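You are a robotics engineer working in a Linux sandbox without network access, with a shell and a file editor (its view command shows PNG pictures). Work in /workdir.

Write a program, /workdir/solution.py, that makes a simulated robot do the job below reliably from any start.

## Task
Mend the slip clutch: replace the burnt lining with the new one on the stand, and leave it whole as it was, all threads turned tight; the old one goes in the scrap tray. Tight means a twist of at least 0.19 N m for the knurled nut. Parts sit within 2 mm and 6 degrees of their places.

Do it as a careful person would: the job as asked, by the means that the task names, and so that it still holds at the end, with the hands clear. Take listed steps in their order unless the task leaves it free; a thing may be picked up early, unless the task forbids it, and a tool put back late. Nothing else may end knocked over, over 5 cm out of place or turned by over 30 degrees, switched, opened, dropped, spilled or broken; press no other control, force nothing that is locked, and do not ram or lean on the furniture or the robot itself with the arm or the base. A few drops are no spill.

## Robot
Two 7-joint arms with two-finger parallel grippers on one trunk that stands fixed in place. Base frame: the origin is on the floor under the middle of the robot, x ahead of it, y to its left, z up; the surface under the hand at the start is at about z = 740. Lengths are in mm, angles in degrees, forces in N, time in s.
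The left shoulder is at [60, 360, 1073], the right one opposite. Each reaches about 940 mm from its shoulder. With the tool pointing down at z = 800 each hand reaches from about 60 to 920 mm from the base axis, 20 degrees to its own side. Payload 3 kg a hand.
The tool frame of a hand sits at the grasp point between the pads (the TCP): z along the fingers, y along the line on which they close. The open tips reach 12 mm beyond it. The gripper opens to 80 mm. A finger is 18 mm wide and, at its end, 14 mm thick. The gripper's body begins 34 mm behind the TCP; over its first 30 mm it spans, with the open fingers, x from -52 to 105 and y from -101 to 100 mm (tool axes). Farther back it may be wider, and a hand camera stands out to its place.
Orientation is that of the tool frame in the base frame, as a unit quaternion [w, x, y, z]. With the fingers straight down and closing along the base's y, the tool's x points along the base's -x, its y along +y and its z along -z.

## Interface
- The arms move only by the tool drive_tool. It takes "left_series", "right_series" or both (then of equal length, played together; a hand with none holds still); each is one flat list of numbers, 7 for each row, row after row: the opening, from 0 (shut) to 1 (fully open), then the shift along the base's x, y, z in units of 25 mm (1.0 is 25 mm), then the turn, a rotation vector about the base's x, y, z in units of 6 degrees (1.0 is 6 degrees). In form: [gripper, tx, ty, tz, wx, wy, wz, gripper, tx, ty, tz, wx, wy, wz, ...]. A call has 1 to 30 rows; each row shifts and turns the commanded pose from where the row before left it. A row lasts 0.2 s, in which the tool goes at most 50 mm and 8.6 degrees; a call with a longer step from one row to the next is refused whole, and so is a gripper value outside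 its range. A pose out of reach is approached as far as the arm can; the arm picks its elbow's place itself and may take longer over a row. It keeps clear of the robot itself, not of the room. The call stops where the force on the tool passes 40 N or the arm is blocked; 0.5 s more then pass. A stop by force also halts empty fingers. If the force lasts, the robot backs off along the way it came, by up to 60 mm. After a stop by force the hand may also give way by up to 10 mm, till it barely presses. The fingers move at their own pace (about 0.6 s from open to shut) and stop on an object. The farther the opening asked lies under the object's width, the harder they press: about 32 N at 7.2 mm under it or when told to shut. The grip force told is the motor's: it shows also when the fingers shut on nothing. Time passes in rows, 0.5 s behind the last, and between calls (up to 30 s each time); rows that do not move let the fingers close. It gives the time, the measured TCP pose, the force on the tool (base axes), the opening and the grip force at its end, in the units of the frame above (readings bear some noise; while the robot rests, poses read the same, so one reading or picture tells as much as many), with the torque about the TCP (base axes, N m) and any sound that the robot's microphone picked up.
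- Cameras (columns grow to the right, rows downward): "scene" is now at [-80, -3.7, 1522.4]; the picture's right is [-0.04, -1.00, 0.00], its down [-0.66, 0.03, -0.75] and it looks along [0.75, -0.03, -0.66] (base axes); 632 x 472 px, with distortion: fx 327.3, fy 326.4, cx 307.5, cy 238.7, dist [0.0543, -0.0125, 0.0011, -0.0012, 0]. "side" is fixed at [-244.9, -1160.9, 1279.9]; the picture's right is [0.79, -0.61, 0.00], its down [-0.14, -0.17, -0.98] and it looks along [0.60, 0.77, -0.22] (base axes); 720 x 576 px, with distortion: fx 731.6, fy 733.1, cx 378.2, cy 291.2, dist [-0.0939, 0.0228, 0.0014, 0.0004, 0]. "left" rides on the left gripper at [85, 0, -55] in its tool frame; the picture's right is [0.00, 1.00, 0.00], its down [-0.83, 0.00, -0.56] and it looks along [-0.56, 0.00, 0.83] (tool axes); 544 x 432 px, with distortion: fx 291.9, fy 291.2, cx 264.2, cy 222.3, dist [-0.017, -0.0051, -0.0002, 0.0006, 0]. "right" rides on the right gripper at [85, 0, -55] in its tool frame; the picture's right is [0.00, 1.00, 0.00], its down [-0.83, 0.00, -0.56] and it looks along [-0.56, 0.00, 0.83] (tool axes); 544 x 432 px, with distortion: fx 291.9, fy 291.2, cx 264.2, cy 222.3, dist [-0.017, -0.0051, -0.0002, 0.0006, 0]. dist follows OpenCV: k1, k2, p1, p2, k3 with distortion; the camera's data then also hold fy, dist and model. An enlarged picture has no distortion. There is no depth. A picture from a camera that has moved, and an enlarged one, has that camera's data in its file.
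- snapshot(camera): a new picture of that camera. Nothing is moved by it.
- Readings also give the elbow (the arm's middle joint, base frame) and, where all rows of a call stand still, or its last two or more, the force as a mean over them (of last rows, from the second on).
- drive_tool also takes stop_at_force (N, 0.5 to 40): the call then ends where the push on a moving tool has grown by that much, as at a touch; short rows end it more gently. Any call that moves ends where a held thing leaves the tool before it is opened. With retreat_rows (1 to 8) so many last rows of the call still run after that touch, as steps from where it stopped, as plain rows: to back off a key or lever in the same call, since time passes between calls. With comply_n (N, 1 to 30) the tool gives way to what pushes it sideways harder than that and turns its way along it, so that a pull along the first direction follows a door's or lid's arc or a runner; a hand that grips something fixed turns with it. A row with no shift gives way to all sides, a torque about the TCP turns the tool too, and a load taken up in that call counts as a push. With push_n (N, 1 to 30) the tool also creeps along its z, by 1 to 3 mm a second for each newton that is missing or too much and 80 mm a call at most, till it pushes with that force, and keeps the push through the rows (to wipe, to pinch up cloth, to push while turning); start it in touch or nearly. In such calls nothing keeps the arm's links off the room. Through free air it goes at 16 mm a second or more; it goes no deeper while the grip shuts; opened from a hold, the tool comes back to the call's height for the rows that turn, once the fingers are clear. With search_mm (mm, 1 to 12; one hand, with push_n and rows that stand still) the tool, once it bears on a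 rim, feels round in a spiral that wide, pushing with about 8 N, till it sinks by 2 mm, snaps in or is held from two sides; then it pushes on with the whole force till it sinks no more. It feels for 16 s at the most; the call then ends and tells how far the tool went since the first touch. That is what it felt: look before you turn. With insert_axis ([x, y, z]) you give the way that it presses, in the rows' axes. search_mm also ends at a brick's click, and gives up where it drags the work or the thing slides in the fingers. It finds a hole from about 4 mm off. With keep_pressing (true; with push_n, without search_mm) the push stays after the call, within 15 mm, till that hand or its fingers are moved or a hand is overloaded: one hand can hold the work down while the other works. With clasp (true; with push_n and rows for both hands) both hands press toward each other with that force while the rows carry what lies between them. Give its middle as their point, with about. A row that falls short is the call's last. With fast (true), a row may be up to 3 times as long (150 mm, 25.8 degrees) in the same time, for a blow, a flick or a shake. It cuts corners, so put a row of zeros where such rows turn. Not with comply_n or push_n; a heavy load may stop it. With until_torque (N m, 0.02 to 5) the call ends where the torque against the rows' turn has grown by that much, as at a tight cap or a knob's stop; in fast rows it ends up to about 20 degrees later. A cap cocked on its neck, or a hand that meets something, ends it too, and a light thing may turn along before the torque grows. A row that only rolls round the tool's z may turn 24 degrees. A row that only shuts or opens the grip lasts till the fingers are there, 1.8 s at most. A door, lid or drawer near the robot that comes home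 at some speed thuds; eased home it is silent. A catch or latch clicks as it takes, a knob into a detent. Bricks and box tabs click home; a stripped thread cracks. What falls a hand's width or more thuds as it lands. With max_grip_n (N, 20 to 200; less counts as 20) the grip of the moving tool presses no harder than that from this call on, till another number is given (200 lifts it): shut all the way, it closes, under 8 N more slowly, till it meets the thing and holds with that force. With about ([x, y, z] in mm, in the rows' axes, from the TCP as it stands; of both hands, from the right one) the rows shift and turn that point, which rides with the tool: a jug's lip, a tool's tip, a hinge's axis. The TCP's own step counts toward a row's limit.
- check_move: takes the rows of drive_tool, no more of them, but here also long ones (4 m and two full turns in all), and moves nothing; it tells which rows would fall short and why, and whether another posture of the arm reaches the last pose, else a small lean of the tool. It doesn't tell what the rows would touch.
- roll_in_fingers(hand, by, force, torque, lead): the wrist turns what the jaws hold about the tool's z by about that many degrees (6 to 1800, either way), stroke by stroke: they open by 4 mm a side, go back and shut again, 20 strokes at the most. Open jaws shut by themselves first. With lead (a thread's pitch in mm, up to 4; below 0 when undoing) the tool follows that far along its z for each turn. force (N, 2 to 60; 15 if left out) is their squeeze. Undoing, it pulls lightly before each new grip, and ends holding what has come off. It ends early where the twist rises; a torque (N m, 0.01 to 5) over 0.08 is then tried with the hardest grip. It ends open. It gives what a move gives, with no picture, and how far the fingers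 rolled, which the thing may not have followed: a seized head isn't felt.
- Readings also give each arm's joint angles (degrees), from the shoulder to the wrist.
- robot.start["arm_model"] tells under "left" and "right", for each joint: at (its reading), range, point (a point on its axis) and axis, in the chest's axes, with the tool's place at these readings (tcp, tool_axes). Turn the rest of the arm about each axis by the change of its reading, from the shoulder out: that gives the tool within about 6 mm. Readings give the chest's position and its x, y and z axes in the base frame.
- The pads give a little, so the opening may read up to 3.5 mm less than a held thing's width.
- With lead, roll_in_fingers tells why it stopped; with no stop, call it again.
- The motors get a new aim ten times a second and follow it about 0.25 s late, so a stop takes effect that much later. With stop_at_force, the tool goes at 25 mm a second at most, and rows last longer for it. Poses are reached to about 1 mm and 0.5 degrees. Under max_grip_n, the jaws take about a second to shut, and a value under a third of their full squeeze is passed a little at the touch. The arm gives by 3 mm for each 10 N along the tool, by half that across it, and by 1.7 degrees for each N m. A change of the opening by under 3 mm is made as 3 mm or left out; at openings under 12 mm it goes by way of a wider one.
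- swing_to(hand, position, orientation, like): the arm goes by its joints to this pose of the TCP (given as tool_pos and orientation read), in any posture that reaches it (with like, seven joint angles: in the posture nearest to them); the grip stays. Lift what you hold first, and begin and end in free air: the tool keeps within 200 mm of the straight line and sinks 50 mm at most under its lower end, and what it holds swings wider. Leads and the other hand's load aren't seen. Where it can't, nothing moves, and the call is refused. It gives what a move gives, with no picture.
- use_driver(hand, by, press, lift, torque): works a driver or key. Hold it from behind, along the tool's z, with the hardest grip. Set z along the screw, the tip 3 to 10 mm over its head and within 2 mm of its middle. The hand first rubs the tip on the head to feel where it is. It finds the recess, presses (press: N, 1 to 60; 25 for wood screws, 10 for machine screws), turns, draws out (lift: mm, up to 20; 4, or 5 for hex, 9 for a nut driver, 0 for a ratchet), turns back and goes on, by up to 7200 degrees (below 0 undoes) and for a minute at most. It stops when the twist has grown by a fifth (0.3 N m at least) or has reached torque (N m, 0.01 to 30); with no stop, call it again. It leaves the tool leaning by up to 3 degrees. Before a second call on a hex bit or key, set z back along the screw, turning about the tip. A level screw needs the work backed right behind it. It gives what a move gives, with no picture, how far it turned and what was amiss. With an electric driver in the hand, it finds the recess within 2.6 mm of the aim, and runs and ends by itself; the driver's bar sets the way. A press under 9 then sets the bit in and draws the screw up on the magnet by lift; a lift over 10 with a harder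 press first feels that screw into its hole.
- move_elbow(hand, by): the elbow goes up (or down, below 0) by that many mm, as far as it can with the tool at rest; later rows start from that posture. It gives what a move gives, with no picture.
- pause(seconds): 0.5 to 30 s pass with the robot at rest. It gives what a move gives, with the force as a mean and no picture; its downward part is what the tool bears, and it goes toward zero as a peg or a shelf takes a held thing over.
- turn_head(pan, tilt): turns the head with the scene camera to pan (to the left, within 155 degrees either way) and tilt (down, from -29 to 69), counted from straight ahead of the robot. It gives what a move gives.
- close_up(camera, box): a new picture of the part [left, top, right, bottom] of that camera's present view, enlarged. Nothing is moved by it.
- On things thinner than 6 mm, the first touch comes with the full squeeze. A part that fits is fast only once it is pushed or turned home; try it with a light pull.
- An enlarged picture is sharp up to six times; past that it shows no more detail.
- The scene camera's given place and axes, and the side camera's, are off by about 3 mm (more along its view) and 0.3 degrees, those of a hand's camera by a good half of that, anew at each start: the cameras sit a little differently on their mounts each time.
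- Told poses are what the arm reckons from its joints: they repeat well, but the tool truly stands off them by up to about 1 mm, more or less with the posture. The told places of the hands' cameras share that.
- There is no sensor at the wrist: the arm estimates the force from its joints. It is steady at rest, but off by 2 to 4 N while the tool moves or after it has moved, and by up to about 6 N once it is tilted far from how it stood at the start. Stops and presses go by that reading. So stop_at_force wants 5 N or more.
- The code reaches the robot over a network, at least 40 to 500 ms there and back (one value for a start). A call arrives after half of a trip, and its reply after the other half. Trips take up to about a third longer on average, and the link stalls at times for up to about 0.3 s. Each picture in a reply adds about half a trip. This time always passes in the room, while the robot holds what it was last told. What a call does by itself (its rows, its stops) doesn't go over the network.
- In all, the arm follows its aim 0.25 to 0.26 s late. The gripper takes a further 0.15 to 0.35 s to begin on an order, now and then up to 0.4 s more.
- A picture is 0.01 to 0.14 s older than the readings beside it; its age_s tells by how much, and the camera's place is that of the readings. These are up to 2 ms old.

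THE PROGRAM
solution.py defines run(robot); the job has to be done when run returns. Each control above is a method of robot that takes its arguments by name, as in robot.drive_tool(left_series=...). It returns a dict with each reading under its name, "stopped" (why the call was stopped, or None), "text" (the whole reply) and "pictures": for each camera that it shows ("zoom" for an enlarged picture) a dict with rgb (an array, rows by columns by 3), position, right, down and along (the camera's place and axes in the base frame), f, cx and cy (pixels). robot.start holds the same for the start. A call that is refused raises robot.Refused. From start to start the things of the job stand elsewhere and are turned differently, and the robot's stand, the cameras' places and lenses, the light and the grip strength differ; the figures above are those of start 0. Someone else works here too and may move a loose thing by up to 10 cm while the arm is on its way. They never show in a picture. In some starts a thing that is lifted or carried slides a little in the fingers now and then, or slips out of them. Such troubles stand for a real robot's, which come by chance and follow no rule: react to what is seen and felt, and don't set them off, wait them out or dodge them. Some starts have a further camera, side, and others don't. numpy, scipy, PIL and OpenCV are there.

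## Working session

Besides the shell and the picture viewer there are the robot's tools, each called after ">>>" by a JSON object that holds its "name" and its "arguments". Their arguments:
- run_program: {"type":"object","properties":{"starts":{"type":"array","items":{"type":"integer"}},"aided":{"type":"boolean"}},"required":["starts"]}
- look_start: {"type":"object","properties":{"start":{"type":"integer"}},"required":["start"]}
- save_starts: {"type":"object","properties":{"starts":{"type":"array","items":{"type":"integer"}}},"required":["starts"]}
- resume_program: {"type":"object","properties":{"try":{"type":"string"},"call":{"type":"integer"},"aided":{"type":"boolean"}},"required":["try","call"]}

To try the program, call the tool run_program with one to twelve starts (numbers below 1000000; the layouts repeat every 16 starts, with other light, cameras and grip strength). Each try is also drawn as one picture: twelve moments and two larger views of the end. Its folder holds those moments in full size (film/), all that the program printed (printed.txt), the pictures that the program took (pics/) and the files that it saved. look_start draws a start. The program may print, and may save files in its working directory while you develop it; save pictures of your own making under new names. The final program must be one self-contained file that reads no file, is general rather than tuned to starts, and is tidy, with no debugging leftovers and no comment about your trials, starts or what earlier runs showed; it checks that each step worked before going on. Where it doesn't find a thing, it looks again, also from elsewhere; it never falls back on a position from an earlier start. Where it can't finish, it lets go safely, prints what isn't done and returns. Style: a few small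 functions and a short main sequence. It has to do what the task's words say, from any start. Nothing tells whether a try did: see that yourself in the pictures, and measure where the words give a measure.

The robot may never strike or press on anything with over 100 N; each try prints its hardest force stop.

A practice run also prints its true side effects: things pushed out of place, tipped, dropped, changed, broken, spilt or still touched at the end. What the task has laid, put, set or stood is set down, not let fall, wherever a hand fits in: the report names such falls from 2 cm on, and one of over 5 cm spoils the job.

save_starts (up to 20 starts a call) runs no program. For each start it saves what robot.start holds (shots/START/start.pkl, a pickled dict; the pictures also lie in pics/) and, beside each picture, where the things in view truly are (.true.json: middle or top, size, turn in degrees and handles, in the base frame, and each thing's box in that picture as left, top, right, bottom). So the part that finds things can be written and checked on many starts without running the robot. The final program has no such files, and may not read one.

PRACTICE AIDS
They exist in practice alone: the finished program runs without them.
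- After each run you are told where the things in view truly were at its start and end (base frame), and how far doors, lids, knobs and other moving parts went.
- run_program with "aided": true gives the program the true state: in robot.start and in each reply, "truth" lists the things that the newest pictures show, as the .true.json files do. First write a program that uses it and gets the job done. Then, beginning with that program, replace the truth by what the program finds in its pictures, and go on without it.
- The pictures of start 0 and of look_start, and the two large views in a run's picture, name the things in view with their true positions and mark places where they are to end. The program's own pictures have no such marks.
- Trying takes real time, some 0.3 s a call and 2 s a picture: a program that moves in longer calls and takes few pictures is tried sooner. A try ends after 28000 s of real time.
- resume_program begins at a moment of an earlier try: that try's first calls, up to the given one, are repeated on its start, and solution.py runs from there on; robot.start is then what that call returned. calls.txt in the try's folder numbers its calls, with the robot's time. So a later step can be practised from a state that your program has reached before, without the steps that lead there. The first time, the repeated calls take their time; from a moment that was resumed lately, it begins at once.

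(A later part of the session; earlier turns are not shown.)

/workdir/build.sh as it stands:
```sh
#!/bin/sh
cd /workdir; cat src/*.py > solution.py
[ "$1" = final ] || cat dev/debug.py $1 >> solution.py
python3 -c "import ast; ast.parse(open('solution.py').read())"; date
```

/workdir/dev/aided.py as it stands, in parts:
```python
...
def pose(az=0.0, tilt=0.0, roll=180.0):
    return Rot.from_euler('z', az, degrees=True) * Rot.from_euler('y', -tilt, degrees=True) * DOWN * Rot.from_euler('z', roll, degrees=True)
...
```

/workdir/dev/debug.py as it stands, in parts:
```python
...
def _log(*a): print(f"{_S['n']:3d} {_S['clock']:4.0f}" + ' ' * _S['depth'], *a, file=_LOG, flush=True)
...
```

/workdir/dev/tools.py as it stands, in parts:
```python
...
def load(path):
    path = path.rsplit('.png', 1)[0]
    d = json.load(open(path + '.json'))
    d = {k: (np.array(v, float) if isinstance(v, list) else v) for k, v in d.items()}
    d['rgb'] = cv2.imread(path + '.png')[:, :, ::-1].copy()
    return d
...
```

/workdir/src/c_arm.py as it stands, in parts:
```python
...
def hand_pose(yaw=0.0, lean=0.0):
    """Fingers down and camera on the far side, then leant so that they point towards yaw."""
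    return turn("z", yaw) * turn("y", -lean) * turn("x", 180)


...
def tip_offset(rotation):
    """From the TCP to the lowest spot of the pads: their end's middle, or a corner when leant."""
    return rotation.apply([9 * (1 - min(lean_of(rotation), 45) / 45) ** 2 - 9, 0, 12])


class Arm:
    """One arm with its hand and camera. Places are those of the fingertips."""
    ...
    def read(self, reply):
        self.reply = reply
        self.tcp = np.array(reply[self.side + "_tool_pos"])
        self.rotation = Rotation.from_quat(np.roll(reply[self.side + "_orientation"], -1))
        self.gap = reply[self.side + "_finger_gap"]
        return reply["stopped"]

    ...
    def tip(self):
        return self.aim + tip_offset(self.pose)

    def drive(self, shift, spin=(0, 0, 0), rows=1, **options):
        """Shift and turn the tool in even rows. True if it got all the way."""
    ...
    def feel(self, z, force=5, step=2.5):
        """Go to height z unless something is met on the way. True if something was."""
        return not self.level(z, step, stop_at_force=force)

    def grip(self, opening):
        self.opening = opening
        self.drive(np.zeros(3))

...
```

```bash
cd /workdir && grep "ribbed" runs/010_start5/log.txt | cut -c1-100; grep "ribbed" runs/010_start11/log.txt | cut -c1-100; awk '$1>=207 && $1<=216' runs/010_start5/log.txt | grep -v "pic \|right_colour"| cut -c1-130; python3 - <<'E'
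import pickle
s=pickle.load(open('shots/0/start.pkl','rb'))
for side in ('left','right'):
    m=s['arm_model'][side]
    print(m.keys() if isinstance(m,dict) else type(m))
    print(m)
E
```

```text
  1    2   T ribbed board (760.0, 280.0, 747.0) -90.0 0
 84  308   T ribbed board (759.0, 286.0, 747.0) -90.0 0
191  526   T ribbed board (760.0, 286.0, 747.0) -90.0 0
  1    2   T ribbed board (760.0, 430.0, 747.0) -90.0 0
 55  249   T ribbed board (760.0, 432.0, 747.0) -90.0 0
207  554   . l [747.7 280.2 881.3] (-0,45) gap 58.2 f [-0.7, -1.2, -0.8] [   3   34   -3  101 -126    0  -52] 
208  555    . l [748.  280.  787.2] (-0,45) gap 58.2 f [-1.3, -1.0, 0.6] [  -6   45    9   97 -141    9  -43] 
209  555    refine 47 <[748.19 279.94 760.89] yaw -0.0 s 0.94 lean [-0.  0.]> rough 0.91
209  555   inspect -> True
210  557   . l [747.8 279.8 787.2] (-0,45) gap 58.2 f [-1.2, -1.0, 0.3] [  -6   45    9   97 -141    9  -43] 
211  561   . l [747.4 280.  754.3] (-0,45) gap 58.1 f [0.1, -1.8, 2.0] [  -7   49   12   95 -144   11  -41] STOP
212  562   . l [747.3 279.9 755.4] (-0,45) gap 58.2 f [-0.6, -1.4, 0.3] [  -7   49   12   95 -144   11  -41] 
213  564   . l [747.3 280.  755.4] (-0,45) gap 46.1 f [-0.5, -1.4, 0.0] [  -7   49   12   95 -144   11  -41] 
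213  564   T lining (748.0, 280.0, 758.0) -90.0 0
214  565   . l [747.3 279.7 769.4] (-0,45) gap 46.1 f [-0.9, -1.9, -2.5] [  -6   47   11   96 -143   10  -42] 
214  565   T lining (748.0, 280.0, 772.0) -90.0 0
215  567  . l [747.1 280.6 881.1] (-0,45) gap 46.1 f [0.0, -1.1, -2.7] [   3   34   -2  101 -125    0  -54] 
215  567  T lining (748.0, 281.0, 884.0) -90.0 0
216  569  . l [788.9  50.7 879.9] (0,45) gap 46.1 f [1.2, 1.1, 0.4] [ 21  45   0  88 -74  15 -91] 
216  569  T lining (790.0, 51.0, 883.0) -90.0 0
dict_keys(['at', 'range', 'point', 'axis', 'slides', 'tcp', 'tool_axes'])
{'at': [3.13, -22.68, 4.31, 135.98, 1.84, 66.64, 6.35], 'range': [[-164.0, 164.0], [-99.0, 99.0], [-164.0, 164.0], [6.0, 174.0], [-164.0, 164.0], [-33.0, 179.0], [-209.0, 119.0]], 'point': [[60.0, 360.0, 0.0], [60.0, 360.0, 0.0], [-61.7, 366.7, 291.6], [13.8, 356.3, 323.3], [396.4, 310.8, 246.8], [396.4, 310.8, 246.8], [483.8, 301.0, 139.8]], 'axis': [[0.0, 0.0, -1.0], [0.0546, 0.9985, 0.0], [0.385, -0.0211, -0.9227], [0.1238, 0.9919, 0.029], [-0.9124, 0.1023, 0.3963], [0.1112, 0.9938, -0.0005], [-0.0002, 0.0005, 1.0]], 'slides': [False, False, False, False, False, False, False], 'tcp': [483.8, 300.9, 39.8], 'tool_axes': [[-1.0, 0.0006, -0.0002], [0.0006, 1.0, -0.0005], [0.0002, -0.0005, -1.0]]}
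dict_keys(['at', 'range', 'point', 'axis', 'slides', 'tcp', 'tool_axes'])
{'at': [10.45, 9.95, 4.58, 101.35, -0.84, 68.71, 15.19], 'range': [[-164.0, 164.0], [-99.0, 99.0], [-164.0, 164.0], [6.0, 174.0], [-164.0, 164.0], [-33.0, 179.0], [-209.0, 119.0]], 'point': [[60.0, -360.0, 0.0], [60.0, -360.0, 0.0], [113.7, -350.1, 311.2], [192.1, -328.9, 297.0], [566.5, -227.9, 234.7], [566.5, -227.9, 234.7], [651.5, -204.7, 127.7]], 'axis': [[0.0, 0.0, 1.0], [-0.1814, 0.9834, 0.0], [0.1699, 0.0313, 0.985], [-0.2582, 0.966, 0.0138], [0.899, 0.2455, -0.3626], [-0.2634, 0.9647, 0.0001], [0.0004, 0.0002, -1.0]], 'slides': [False, False, False, False, False, False, False], 'tcp': [651.5, -204.7, 27.7], 'tool_axes': [[-1.0, -0.0014, -0.0004], [-0.0014, 1.0, 0.0002], [0.0004, 0.0002, -1.0]]}
```

```bash
cd /workdir && awk '$1>=64 && $1<=85' runs/010_start5/log.txt | grep -v "pic \|right_colour"| cut -c1-130;  awk '$1>=50 && $1<=57' runs/010_start11/log.txt | grep -v "pic \|right_colour"| cut -c1-130
```

```text
 64  266   . l [790.1  50.  825.2] (0,45) gap 30.8 f [-0.2, -2.1, 0.0] [ 30  52 -13  84 -70   8 -87] 
 65  270   . l [790.2  50.  880.8] (0,45) gap 30.8 f [0.2, -2.9, -1.8] [ 27  45  -8  88 -66  12 -95] 
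 65  270   T clutch spring (790.0, 50.0, 886.0) -90.0 0
 65  270  PUT  left spring [814.8 203.9 755. ] (-0,45)
 66  271   . l [813.9 203.5 880.9] (-0,45) gap 30.8 f [-0.6, -3.2, 0.5] [ 16  43 -12  94 -70  -1 -98] 
 66  271   T clutch spring (814.0, 204.0, 886.0) -90.0 0
 67  273   . l [814.5 203.1 782.6] (0,45) gap 30.8 f [-1.6, -0.8, 0.3] [ 34  63 -39  83 -71 -16 -76] 
 67  273   T clutch spring (814.0, 203.0, 787.0) -90.0 0
 68  276   . l [814.6 203.8 762.1] (0,45) gap 30.8 f [-0.2, -1.5, 0.1] [ 35  68 -42  81 -67 -18 -76] STOP
 68  276   T clutch spring (815.0, 204.0, 767.0) -90.0 0
 69  277   . l [814.6 203.7 762.1] (0,45) gap 42.8 f [-0.1, -1.3, 0.2] [ 35  68 -42  81 -67 -18 -76] 
 70  279    . l [814.  203.5 804.3] (-0,45) gap 42.8 f [1.4, -1.7, 0.5] [ 30  58 -33  85 -75 -12 -78] 
 71  279    refine 31.5 <[815.52 203.03 778.18] yaw -0.0 s 0.97 lean [-0. -0.]> rough 0.94
 71  279   inspect -> True
 71  279 PARK  pressure plate
 71  279  PICK  left pressure plate (-0,45)
 72  281   . l [814.1 203.1 880.7] (-0,45) gap 60.8 f [-0.4, -2.5, -0.6] [ 16  43 -12  94 -70  -1 -98] 
 73  283   . l [790.5  51.2 880.5] (0,45) gap 60.8 f [-0.6, -1.1, -1.2] [ 27  45  -8  88 -66  12 -95] 
 74  283    refine 50 <[790.08  50.18 817.47] yaw -77.9 s 0.67 lean [ 0. -0.]> rough 0.63
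 74  283   inspect -> True
 75  284   . l [789.8  49.7 880.5] (0,45) gap 60.8 f [-0.4, -1.0, -2.0] [ 27  45  -8  88 -66  12 -95] 
 76  291   . l [790.   50.4 806. ] (0,45) gap 60.8 f [-0.7, -0.4, 0.2] [ 30  55 -13  83 -72   8 -84] 
 77  292   . l [790.   50.2 801.6] (-0,45) gap 60.8 f [-0.3, -0.2, 1.3] [ 30  55 -14  82 -73   8 -83] 
 78  293   . l [789.9  50.1 806.7] (0,45) gap 60.8 f [1.1, -0.8, -0.9] [ 30  54 -13  83 -72   8 -84] 
 79  295   . l [789.8  50.1 808. ] (0,45) gap 49.7 f [1.9, -1.3, -1.1] [ 30  54 -13  83 -72   8 -84] 
 80  299   . l [790.   50.6 879.5] (0,45) gap 49.7 f [-0.2, -2.1, -2.0] [ 27  45  -8  88 -67  12 -94] 
 80  299   T pressure plate (790.0, 50.0, 885.0) -90.0 0
 80  299  PUT  left pressure plate [748.8 355.9 755. ] (-0,45)
 81  302   . l [748.3 355.  879.6] (-0,45) gap 49.7 f [-0.1, -2.5, -0.9] [ -11   35    6   98 -139   -3  -47] 
 81  302   T pressure plate (748.0, 355.0, 885.0) -90.0 0
 82  304   . l [748.  355.3 771. ] (0,45) gap 49.7 f [-0.9, -0.6, -0.5] [ -21   49   19   96 -150    8  -46] 
 82  304   T pressure plate (748.0, 356.0, 777.0) -90.0 0
 83  307   . l [749.3 356.1 754.2] (0,45) gap 49.7 f [1.4, -0.8, 0.6] [ -22   51   20   94 -151   10  -46] STOP
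 83  307   T pressure plate (749.0, 356.0, 760.0) -90.0 0
 83  307   T keyed washer (815.0, 280.0, 758.0) -90.0 0
 84  308   . l [748.  356.7 754.2] (0,45) gap 60.7 f [0.2, -1.3, -0.6] [ -22   51   20   95 -151   10  -45] 
 84  308   T pressure plate (748.0, 362.0, 759.0) -90.0 0
 84  308   T clutch spring (814.0, 208.0, 767.0) -90.0 0
 84  308   T keyed washer (814.0, 285.0, 758.0) -91.0 0
 84  308   T knurled nut (814.0, 360.0, 763.0) 69.0 0
 84  308   T ribbed board (759.0, 286.0, 747.0) -90.0 0
 85  309    . l [748.6 356.1 787.6] (0,45) gap 60.7 f [-1.1, -2.9, -2.0] [ -20   46   18   96 -148    7  -47] 
 50  238   . l [789.4 199.8 842. ] (0,45) gap 38.5 f [-1.4, 4.2, 1.3] [ 37  51 -37  97 -62 -14 -91] 
 51  240   . l [789.2 199.3 882.5] (0,45) gap 38.5 f [-0.1, 2.7, 0.2] [ 29  42 -27 100 -65  -8 -96] 
 51  240   T keyed washer (790.0, 199.0, 885.0) -90.0 0
 51  240  PUT  left keyed washer [812.9 427.6 755. ] (-0,45)
 52  243   . l [813.2 425.6 882.3] (0,45) gap 38.5 f [-0.7, 1.8, 1.1] [ -18   43    5   95  -76   -8 -117] 
 52  243   T keyed washer (814.0, 426.0, 884.0) -90.0 0
 53  245   . l [813.1 427.6 771.8] (0,45) gap 38.5 f [-1.3, 1.1, 1.6] [   6   61  -26   88  -56  -26 -115] 
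 53  245   T keyed washer (814.0, 427.0, 775.0) -90.0 0
 54  248   . l [813.4 427.8 755.1] (0,45) gap 38.5 f [-0.3, 2.2, 3.0] [   6   64  -27   87  -53  -27 -116] STOP
 54  248   T keyed washer (814.0, 428.0, 758.0) -90.0 0
 54  248   T knurled nut (813.0, 503.0, 763.0) 121.0 0
 55  249   . l [812.4 427.7 755.3] (0,45) gap 50.5 f [-0.7, 2.2, 2.7] [   7   64  -28   87  -53  -27 -116] 
 55  249   T keyed washer (813.0, 429.0, 758.0) -90.0 0
 55  249   T knurled nut (813.0, 505.0, 763.0) 121.0 0
 55  249   T ribbed board (760.0, 432.0, 747.0) -90.0 0
 56  250    . l [812.8 428.4 789.2] (0,45) gap 50.5 f [-1.2, 3.8, 2.6] [   5   58  -26   89  -59  -25 -114] 
 57  250    refine 39 <[812.86 428.46 762.63] yaw 0.2 s 0.99 lean [0. 0.]> rough 0.92
 57  250   inspect -> True
 57  250 PARK  spring
 57  250  PICK  left spring (-0,45)
```

View /workdir/runs/010_start5/film.png

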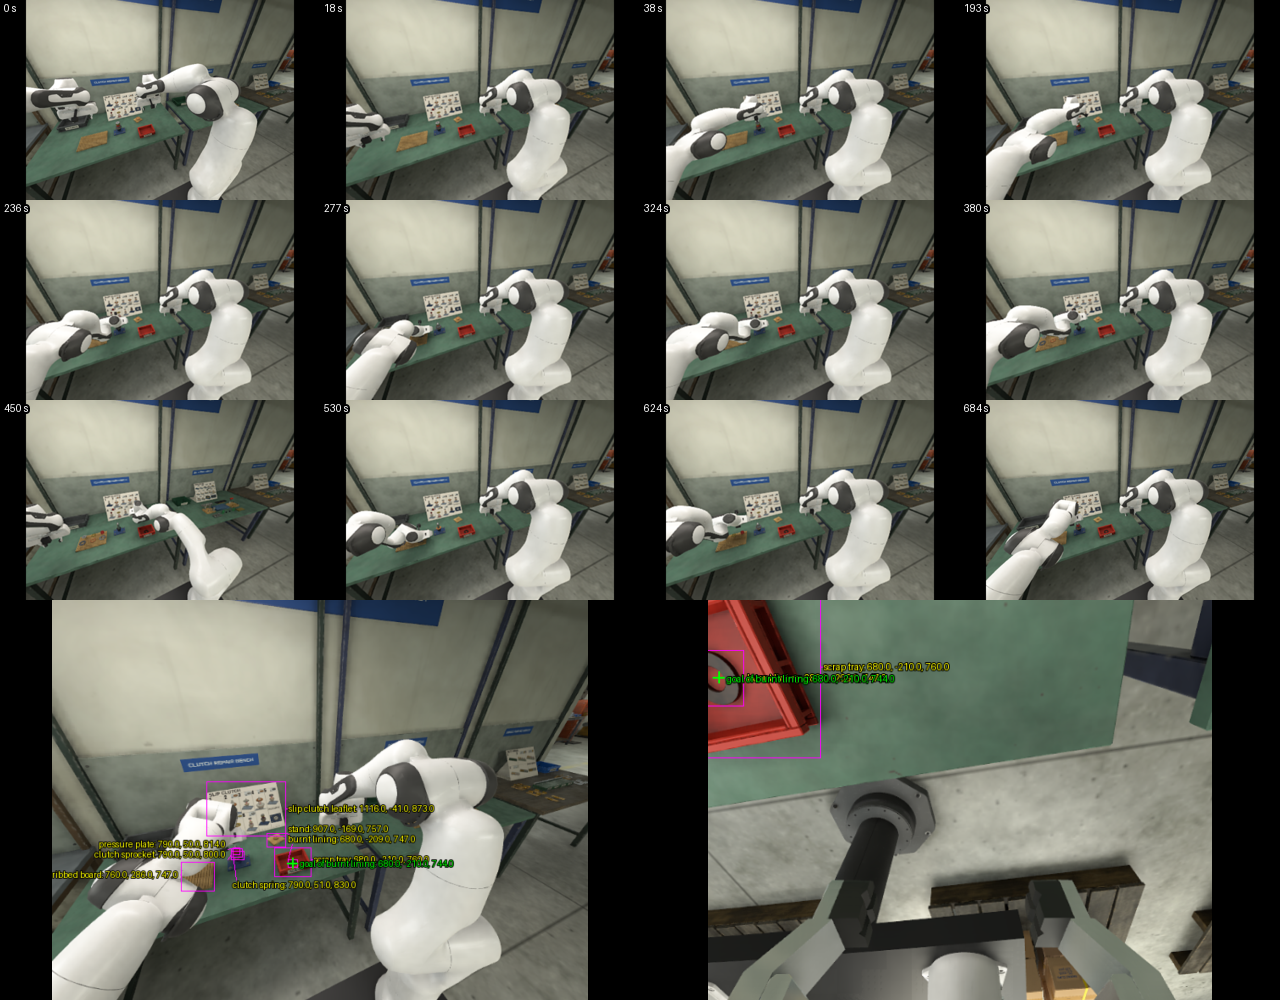

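```bash
cd /workdir && cat > dev/kin.py <<'E'
import pickle, numpy as np, sys
from scipy.spatial.transform import Rotation as R
from scipy.optimize import least_squares
exec(open('src/a_shapes.py').read()+open('src/b_vision.py').read()+open('src/c_arm.py').read())
S=pickle.load(open('shots/0/start.pkl','rb'))
def fk(q,side='left'):
    m=S['arm_model'][side]; p=np.array(m['tcp']); A=np.array(m['tool_axes']).T
    for i in range(6,-1,-1):
        r=R.from_rotvec(np.array(m['axis'][i])*(q[i]-m['at'][i]),degrees=True); o=np.array(m['point'][i])
        p=o+r.apply(p-o); A=r.as_matrix()@A
    return p+[0,0,1073.1],R.from_matrix(A)
def ik(tip,pose,q0,side='left',j3=0):
    tcp=tip-tip_offset(pose)
    def f(q):
        p,r=fk(q,side); return np.r_[p-tcp,(r*pose.inv()).as_rotvec(degrees=True)*3,(q[2]-j3)]
    s=least_squares(f,q0); return s.x,np.abs(s.fun).max()
if __name__=='__main__':
  for sw in (25,32,40):
    print('swing',sw)
    for name,(x,y,z) in dict(shaft50=(790,50,790),shaft50h=(790,50,885),shaft200=(790,200,790),far=(815,430,755),near=(748,350,755),nearh=(748,350,885),meet=(680,140,740),close=(600,300,740),vfar=(880,200,740)).items():
        yaw=np.degrees(np.arctan2(y-360,x-60))+sw
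        out=[]
        for j3 in (-20,0,20):
            q,e=ik(np.array([x,y,z]),hand_pose(yaw,45),[20,50,0,90,-95,20,-70],j3=j3); out.append(f'{np.round(q[[1,3,4,5,6]]).astype(int)} {e:.0f}')
        print(f'{name:9}',*out)
E
python3 dev/kin.py
```

```text
swing 25
shaft50   [ 58  82 -65   6 -84] 0 [ 56  80 -85  16 -78] 0 [ 58  80 -98  26 -79] 0
shaft50h  [  46   90  -51    9 -101] 0 [ 44  88 -72  17 -91] 0 [ 46  87 -86  26 -89] 0
shaft200  [ 51  90 -88   6 -63] 0 [ 49  91 -98  16 -65] 0 [  51   92 -107   26  -68] 0
far       [ 57  85 -87   6 -62] 0 [ 55  85 -99  16 -63] 0 [  57   86 -109   27  -68] 0
near      [  49   97 -115    8  -34] 0 [  46  100 -117   19  -45] 0 [  48  102 -120   29  -53] 0
nearh     [ 31 109 -91   8 -66] 0 [ 30 109 -96  16 -67] 0 [  31  110 -101   24  -69] 0
meet      [  48  102 -126   11  -23] 0 [  45  105 -124   21  -37] 0 [  46  107 -126   30  -47] 0
close     [  36  125 -142   21   -5] 0 [  33  127 -138   28  -19] 0 [  35  129 -137   36  -30] 0
vfar      [  72   65  -46    8 -100] 0 [ 71  62 -74  17 -90] 0 [ 73  61 -93  26 -88] 0
swing 32
shaft50   [ 57  82 -61  12 -83] 0 [ 56  80 -81  22 -76] 0 [ 58  80 -95  32 -76] 0
shaft50h  [ 46  89 -51  15 -96] 0 [ 44  87 -70  24 -87] 0 [ 46  86 -84  33 -85] 0
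shaft200  [ 51  92 -78  12 -67] 0 [ 49  91 -91  22 -65] 0 [  51   92 -102   32  -67] 0
far       [ 57  86 -77  11 -66] 0 [ 55  86 -92  22 -64] 0 [  57   86 -104   32  -66] 0
near      [  48  100 -101   13  -43] 0 [  46  101 -107   23  -48] 0 [  48  103 -113   33  -53] 0
nearh     [ 31 110 -82  14 -68] 0 [ 29 110 -89  22 -67] 0 [ 31 110 -96  29 -68] 0
meet      [  47  104 -110   14  -33] 0 [  44  106 -114   25  -40] 0 [  46  108 -118   35  -47] 0
close     [  36  125 -129   22  -12] 0 [  33  127 -128   30  -22] 0 [  35  129 -128   39  -30] 0
vfar      [ 72  64 -45  15 -95] 0 [ 71  61 -71  23 -86] 0 [ 73  61 -91  32 -84] 0
swing 40
shaft50   [ 58  81 -55  20 -81] 0 [ 56  79 -75  29 -75] 0 [ 58  79 -90  39 -73] 0
shaft50h  [ 47  87 -49  23 -91] 0 [ 45  85 -67  31 -84] 0 [ 47  84 -81  40 -81] 0
shaft200  [ 51  92 -68  18 -69] 0 [ 49  91 -84  28 -65] 0 [ 51  91 -96  38 -65] 0
far       [ 57  87 -67  18 -68] 0 [ 55  85 -85  28 -64] 0 [ 57  85 -98  39 -64] 0
near      [ 48 101 -87  18 -49] 0 [ 46 101 -97  28 -50] 0 [  48  102 -105   39  -52] 0
nearh     [ 31 110 -73  21 -69] 0 [ 30 109 -82  28 -67] 0 [ 31 109 -89  36 -66] 0
meet      [ 47 105 -95  18 -40] 0 [  45  106 -103   29  -43] 0 [  47  107 -110   40  -47] 0
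close     [  36  125 -115   24  -19] 0 [  33  127 -116   33  -25] 0 [  35  128 -119   42  -31] 0
vfar      [ 73  61 -43  23 -91] 0 [ 72  59 -67  31 -83] 0 [ 74  58 -87  40 -81] 0
```

```bash
cd /workdir && cat > dev/x_nut.py <<'E'

def _run(robot):
    robot.start['pictures'] = dict(robot.snapshot(camera='left')['pictures'])
    arm = Arm(robot, 'left')
    arm.grip(0)
    def tq(): _log('torque', arm.reply['left_wrist_torque'])
    for k in range(2):
        for i in range(9):
            arm.drive(np.array([0,0,30/360*1.5]), (0,0,29), 2); tq()
        arm.grip(50)
        arm.drive(np.zeros(3), (0,0,-261), 12)
        arm.grip(0); tq()
    arm.feel(arm.tip[2]+10, 8); tq()
E
./build.sh dev/x_nut.py; sed -n 40,48p runs/010_start2/calls.txt | cut -c1-200
```

```text
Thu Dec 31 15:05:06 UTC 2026
40 142.2 s drive_tool
41 212.9 s roll_in_fingers
42 216.6 s drive_tool
43 217.7 s drive_tool
44 253.1 s roll_in_fingers
45 256.1 s drive_tool
46 257.2 s drive_tool
47 293.6 s roll_in_fingers
48 296.6 s drive_tool
```

>>> {"name": "resume_program", "arguments": {"try": "010_start2", "call": 43, "aided": true}}

```text
start 2: the program ran to its end; ended at 259 s after 27 calls; force stops 0; side effects: cl nut is still touched; picture: runs/011_start2/film.png
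truly, at the start (base frame, mm): lining middle [762.0, -13.0, 769.0], turned -91.0 degrees; clutch sprocket middle [790.0, 100.0, 800.0], turned -90.0 degrees; lining middle [790.0, 100.0, 807.0], turned -90.0 degrees; pressure plate middle [790.0, 100.0, 814.0], turned -90.0 degrees; clutch spring middle [790.0, 100.0, 830.0], turned -90.0 degrees; keyed washer middle [790.0, 100.0, 845.0], turned -90.0 degrees; knurled nut middle [790.0, 100.0, 857.0], turned -90.0 degrees; burnt lining middle [790.0, 100.0, 793.0], turned -90.0 degrees; scrap tray top [680.0, -160.0, 744.0], turned -90.0 degrees; scrap tray middle [680.0, -160.0, 760.0], turned -90.0 degrees; stand middle [762.0, -13.0, 757.0], turned -91.0 degrees; ribbed board middle [760.0, 330.0, 747.0], turned -90.0 degrees
truly, at the end (base frame, mm): lining middle [762.0, -13.0, 769.0], turned -91.0 degrees; clutch sprocket middle [790.0, 100.0, 800.0], turned -90.0 degrees; lining middle [790.0, 100.0, 807.0], turned -90.0 degrees; pressure plate middle [790.0, 100.0, 814.0], turned -90.0 degrees; clutch spring middle [790.0, 100.0, 830.0], turned -90.0 degrees; keyed washer middle [790.0, 100.0, 845.0], turned -90.0 degrees; knurled nut middle [790.0, 101.0, 877.0], turned -107.0 degrees; burnt lining middle [790.0, 100.0, 793.0], turned -90.0 degrees; scrap tray top [680.0, -160.0, 744.0], turned -90.0 degrees; stand middle [762.0, -13.0, 757.0], turned -91.0 degrees; ribbed board middle [760.0, 330.0, 747.0], turned -90.0 degrees; slip clutch leaflet middle [1096.0, 36.0, 873.0], turned -82.0 degrees; scrap tray middle [680.0, -160.0, 760.0], turned -90.0 degrees
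```

```bash
cd /workdir && python3 - <<'E'
import re
out={}
for l in open('runs/011_start2/log.txt'):
    n=l.split()[0]; t=re.sub(r'\[[ \d-]+\]','',l[9:].strip()); out.setdefault(n,[]).append(t.replace('knurled nut',''))
for n,v in out.items():
    if int(n)>2: print(n,' | '.join(v)[:190])
E
```

```text
3 . l [790.2 100.3 864. ] (29,0) gap 36.8 f [3.2, -0.6, 0.7]  | T  (790.0, 100.0, 866.0) 119.0 0 | torque [-0.08, 0.09, 0.14]
4 . l [790.1 100.5 864.1] (58,0) gap 36.8 f [1.6, 0.7, 0.0]  | T  (790.0, 100.0, 867.0) 148.0 0 | torque [0.07, 0.05, 0.03]
5 . l [790.1 100.5 864.4] (87,0) gap 36.8 f [0.2, 0.8, 0.3]  | T  (790.0, 100.0, 867.0) 177.0 0 | torque [-0.02, -0.03, 0.19]
6 . l [789.8 100.5 864.6] (116,0) gap 36.8 f [-2.6, 3.0, 1.0]  | T  (790.0, 100.0, 867.0) -154.0 0 | torque [-0.06, -0.13, -0.06]
7 . l [789.4 100.3 864.5] (145,0) gap 36.8 f [-4.4, 1.6, 1.2]  | T  (790.0, 100.0, 867.0) -125.0 0 | torque [-0.02, 0.07, 0.09]
8 . l [789.3 100.  864.6] (175,0) gap 36.8 f [-1.9, 0.9, 0.1]  | T  (790.0, 100.0, 867.0) -96.0 0 | torque [-0.01, 0.19, -0.02]
9 . l [789.7  99.9 864.7] (-157,0) gap 36.8 f [-1.2, -0.2, 0.6]  | T  (790.0, 100.0, 867.0) -67.0 0 | torque [-0.01, 0.26, 0.0]
10 . l [790.   99.9 864.7] (-128,0) gap 36.8 f [-1.1, -0.9, -2.0]  | T  (790.0, 100.0, 867.0) -38.0 0 | torque [-0.06, 0.11, 0.16]
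11 . l [790.3  99.8 865.3] (-98,0) gap 36.8 f [-0.5, -1.3, -1.7]  | T  (790.0, 100.0, 868.0) -9.0 0 | torque [0.04, 0.0, 0.16]
12 . l [790.1 101.3 865.2] (-98,0) gap 49.8 f [1.2, 1.3, -0.4]  | T  (790.0, 100.0, 867.0) -9.0 0
13 . l [790.4 101.3 864.9] (-0,0) gap 49.8 f [2.4, 0.6, -1.6] 
14 . l [790.2 100.7 865.3] (0,0) gap 37.0 f [2.5, 0.2, -1.5]  | torque [0.06, 0.2, 0.09]
15 . l [790.2 100.8 865.3] (29,0) gap 37.0 f [1.0, 0.8, 1.2]  | T  (790.0, 100.0, 867.0) 20.0 1 | torque [-0.02, 0.03, 0.11]
16 . l [790.3 100.8 865.3] (58,0) gap 37.0 f [1.3, -0.4, 0.2]  | T  (790.0, 100.0, 867.0) 49.0 0 | torque [0.14, -0.14, 0.12]
17 . l [790.  101.1 865.6] (88,0) gap 37.0 f [2.0, 0.0, 1.1]  | T  (790.0, 100.0, 868.0) 79.0 0 | torque [0.13, 0.12, 0.03]
18 . l [789.9 100.5 866. ] (116,0) gap 37.0 f [2.0, 1.4, 0.3]  | T  (790.0, 100.0, 868.0) 107.0 1 | torque [-0.05, 0.05, -0.03]
19 . l [789.8 100.2 865.6] (145,0) gap 37.0 f [-3.7, 0.9, -0.1]  | T  (790.0, 100.0, 868.0) 136.0 0 | torque [-0.07, 0.08, 0.2]
20 . l [789.8 100.  866.5] (174,0) gap 37.0 f [-3.4, 0.4, -0.2]  | T  (790.0, 100.0, 868.0) 165.0 0 | torque [-0.09, -0.02, 0.04]
21 . l [789.7  99.8 866.8] (-157,0) gap 37.0 f [-2.1, 0.1, -1.2]  | T  (790.0, 100.0, 868.0) -166.0 0 | torque [-0.06, 0.09, 0.04]
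22 . l [789.8  99.7 866.7] (-128,0) gap 37.0 f [-3.0, -0.6, -0.1]  | T  (790.0, 100.0, 868.0) -137.0 0 | torque [-0.02, -0.09, 0.26]
23 . l [790.3 100.3 866.9] (-99,0) gap 37.0 f [1.0, 1.4, -1.3]  | T  (790.0, 100.0, 869.0) -108.0 1 | torque [-0.09, 0.02, 0.02]
24 . l [790.6 100.6 867.3] (-99,0) gap 50.0 f [1.2, 1.3, -0.4]  | T  (790.0, 100.0, 867.0) -108.0 0
25 . l [790.6 101.  867.8] (-0,0) gap 50.0 f [0.3, 1.8, 1.3] 
26 . l [790.6 100.3 867.8] (0,0) gap 37.0 f [0.9, 1.8, 1.5]  | T  (790.0, 100.0, 867.0) -107.0 0 | torque [-0.17, -0.01, 0.01]
27 . l [790.6 101.4 877.2] (0,0) gap 37.0 f [0.5, 2.1, -0.8]  | T  (790.0, 101.0, 877.0) -107.0 0 | torque [-0.06, -0.17, -0.08] | END cpu 0.59296136
```

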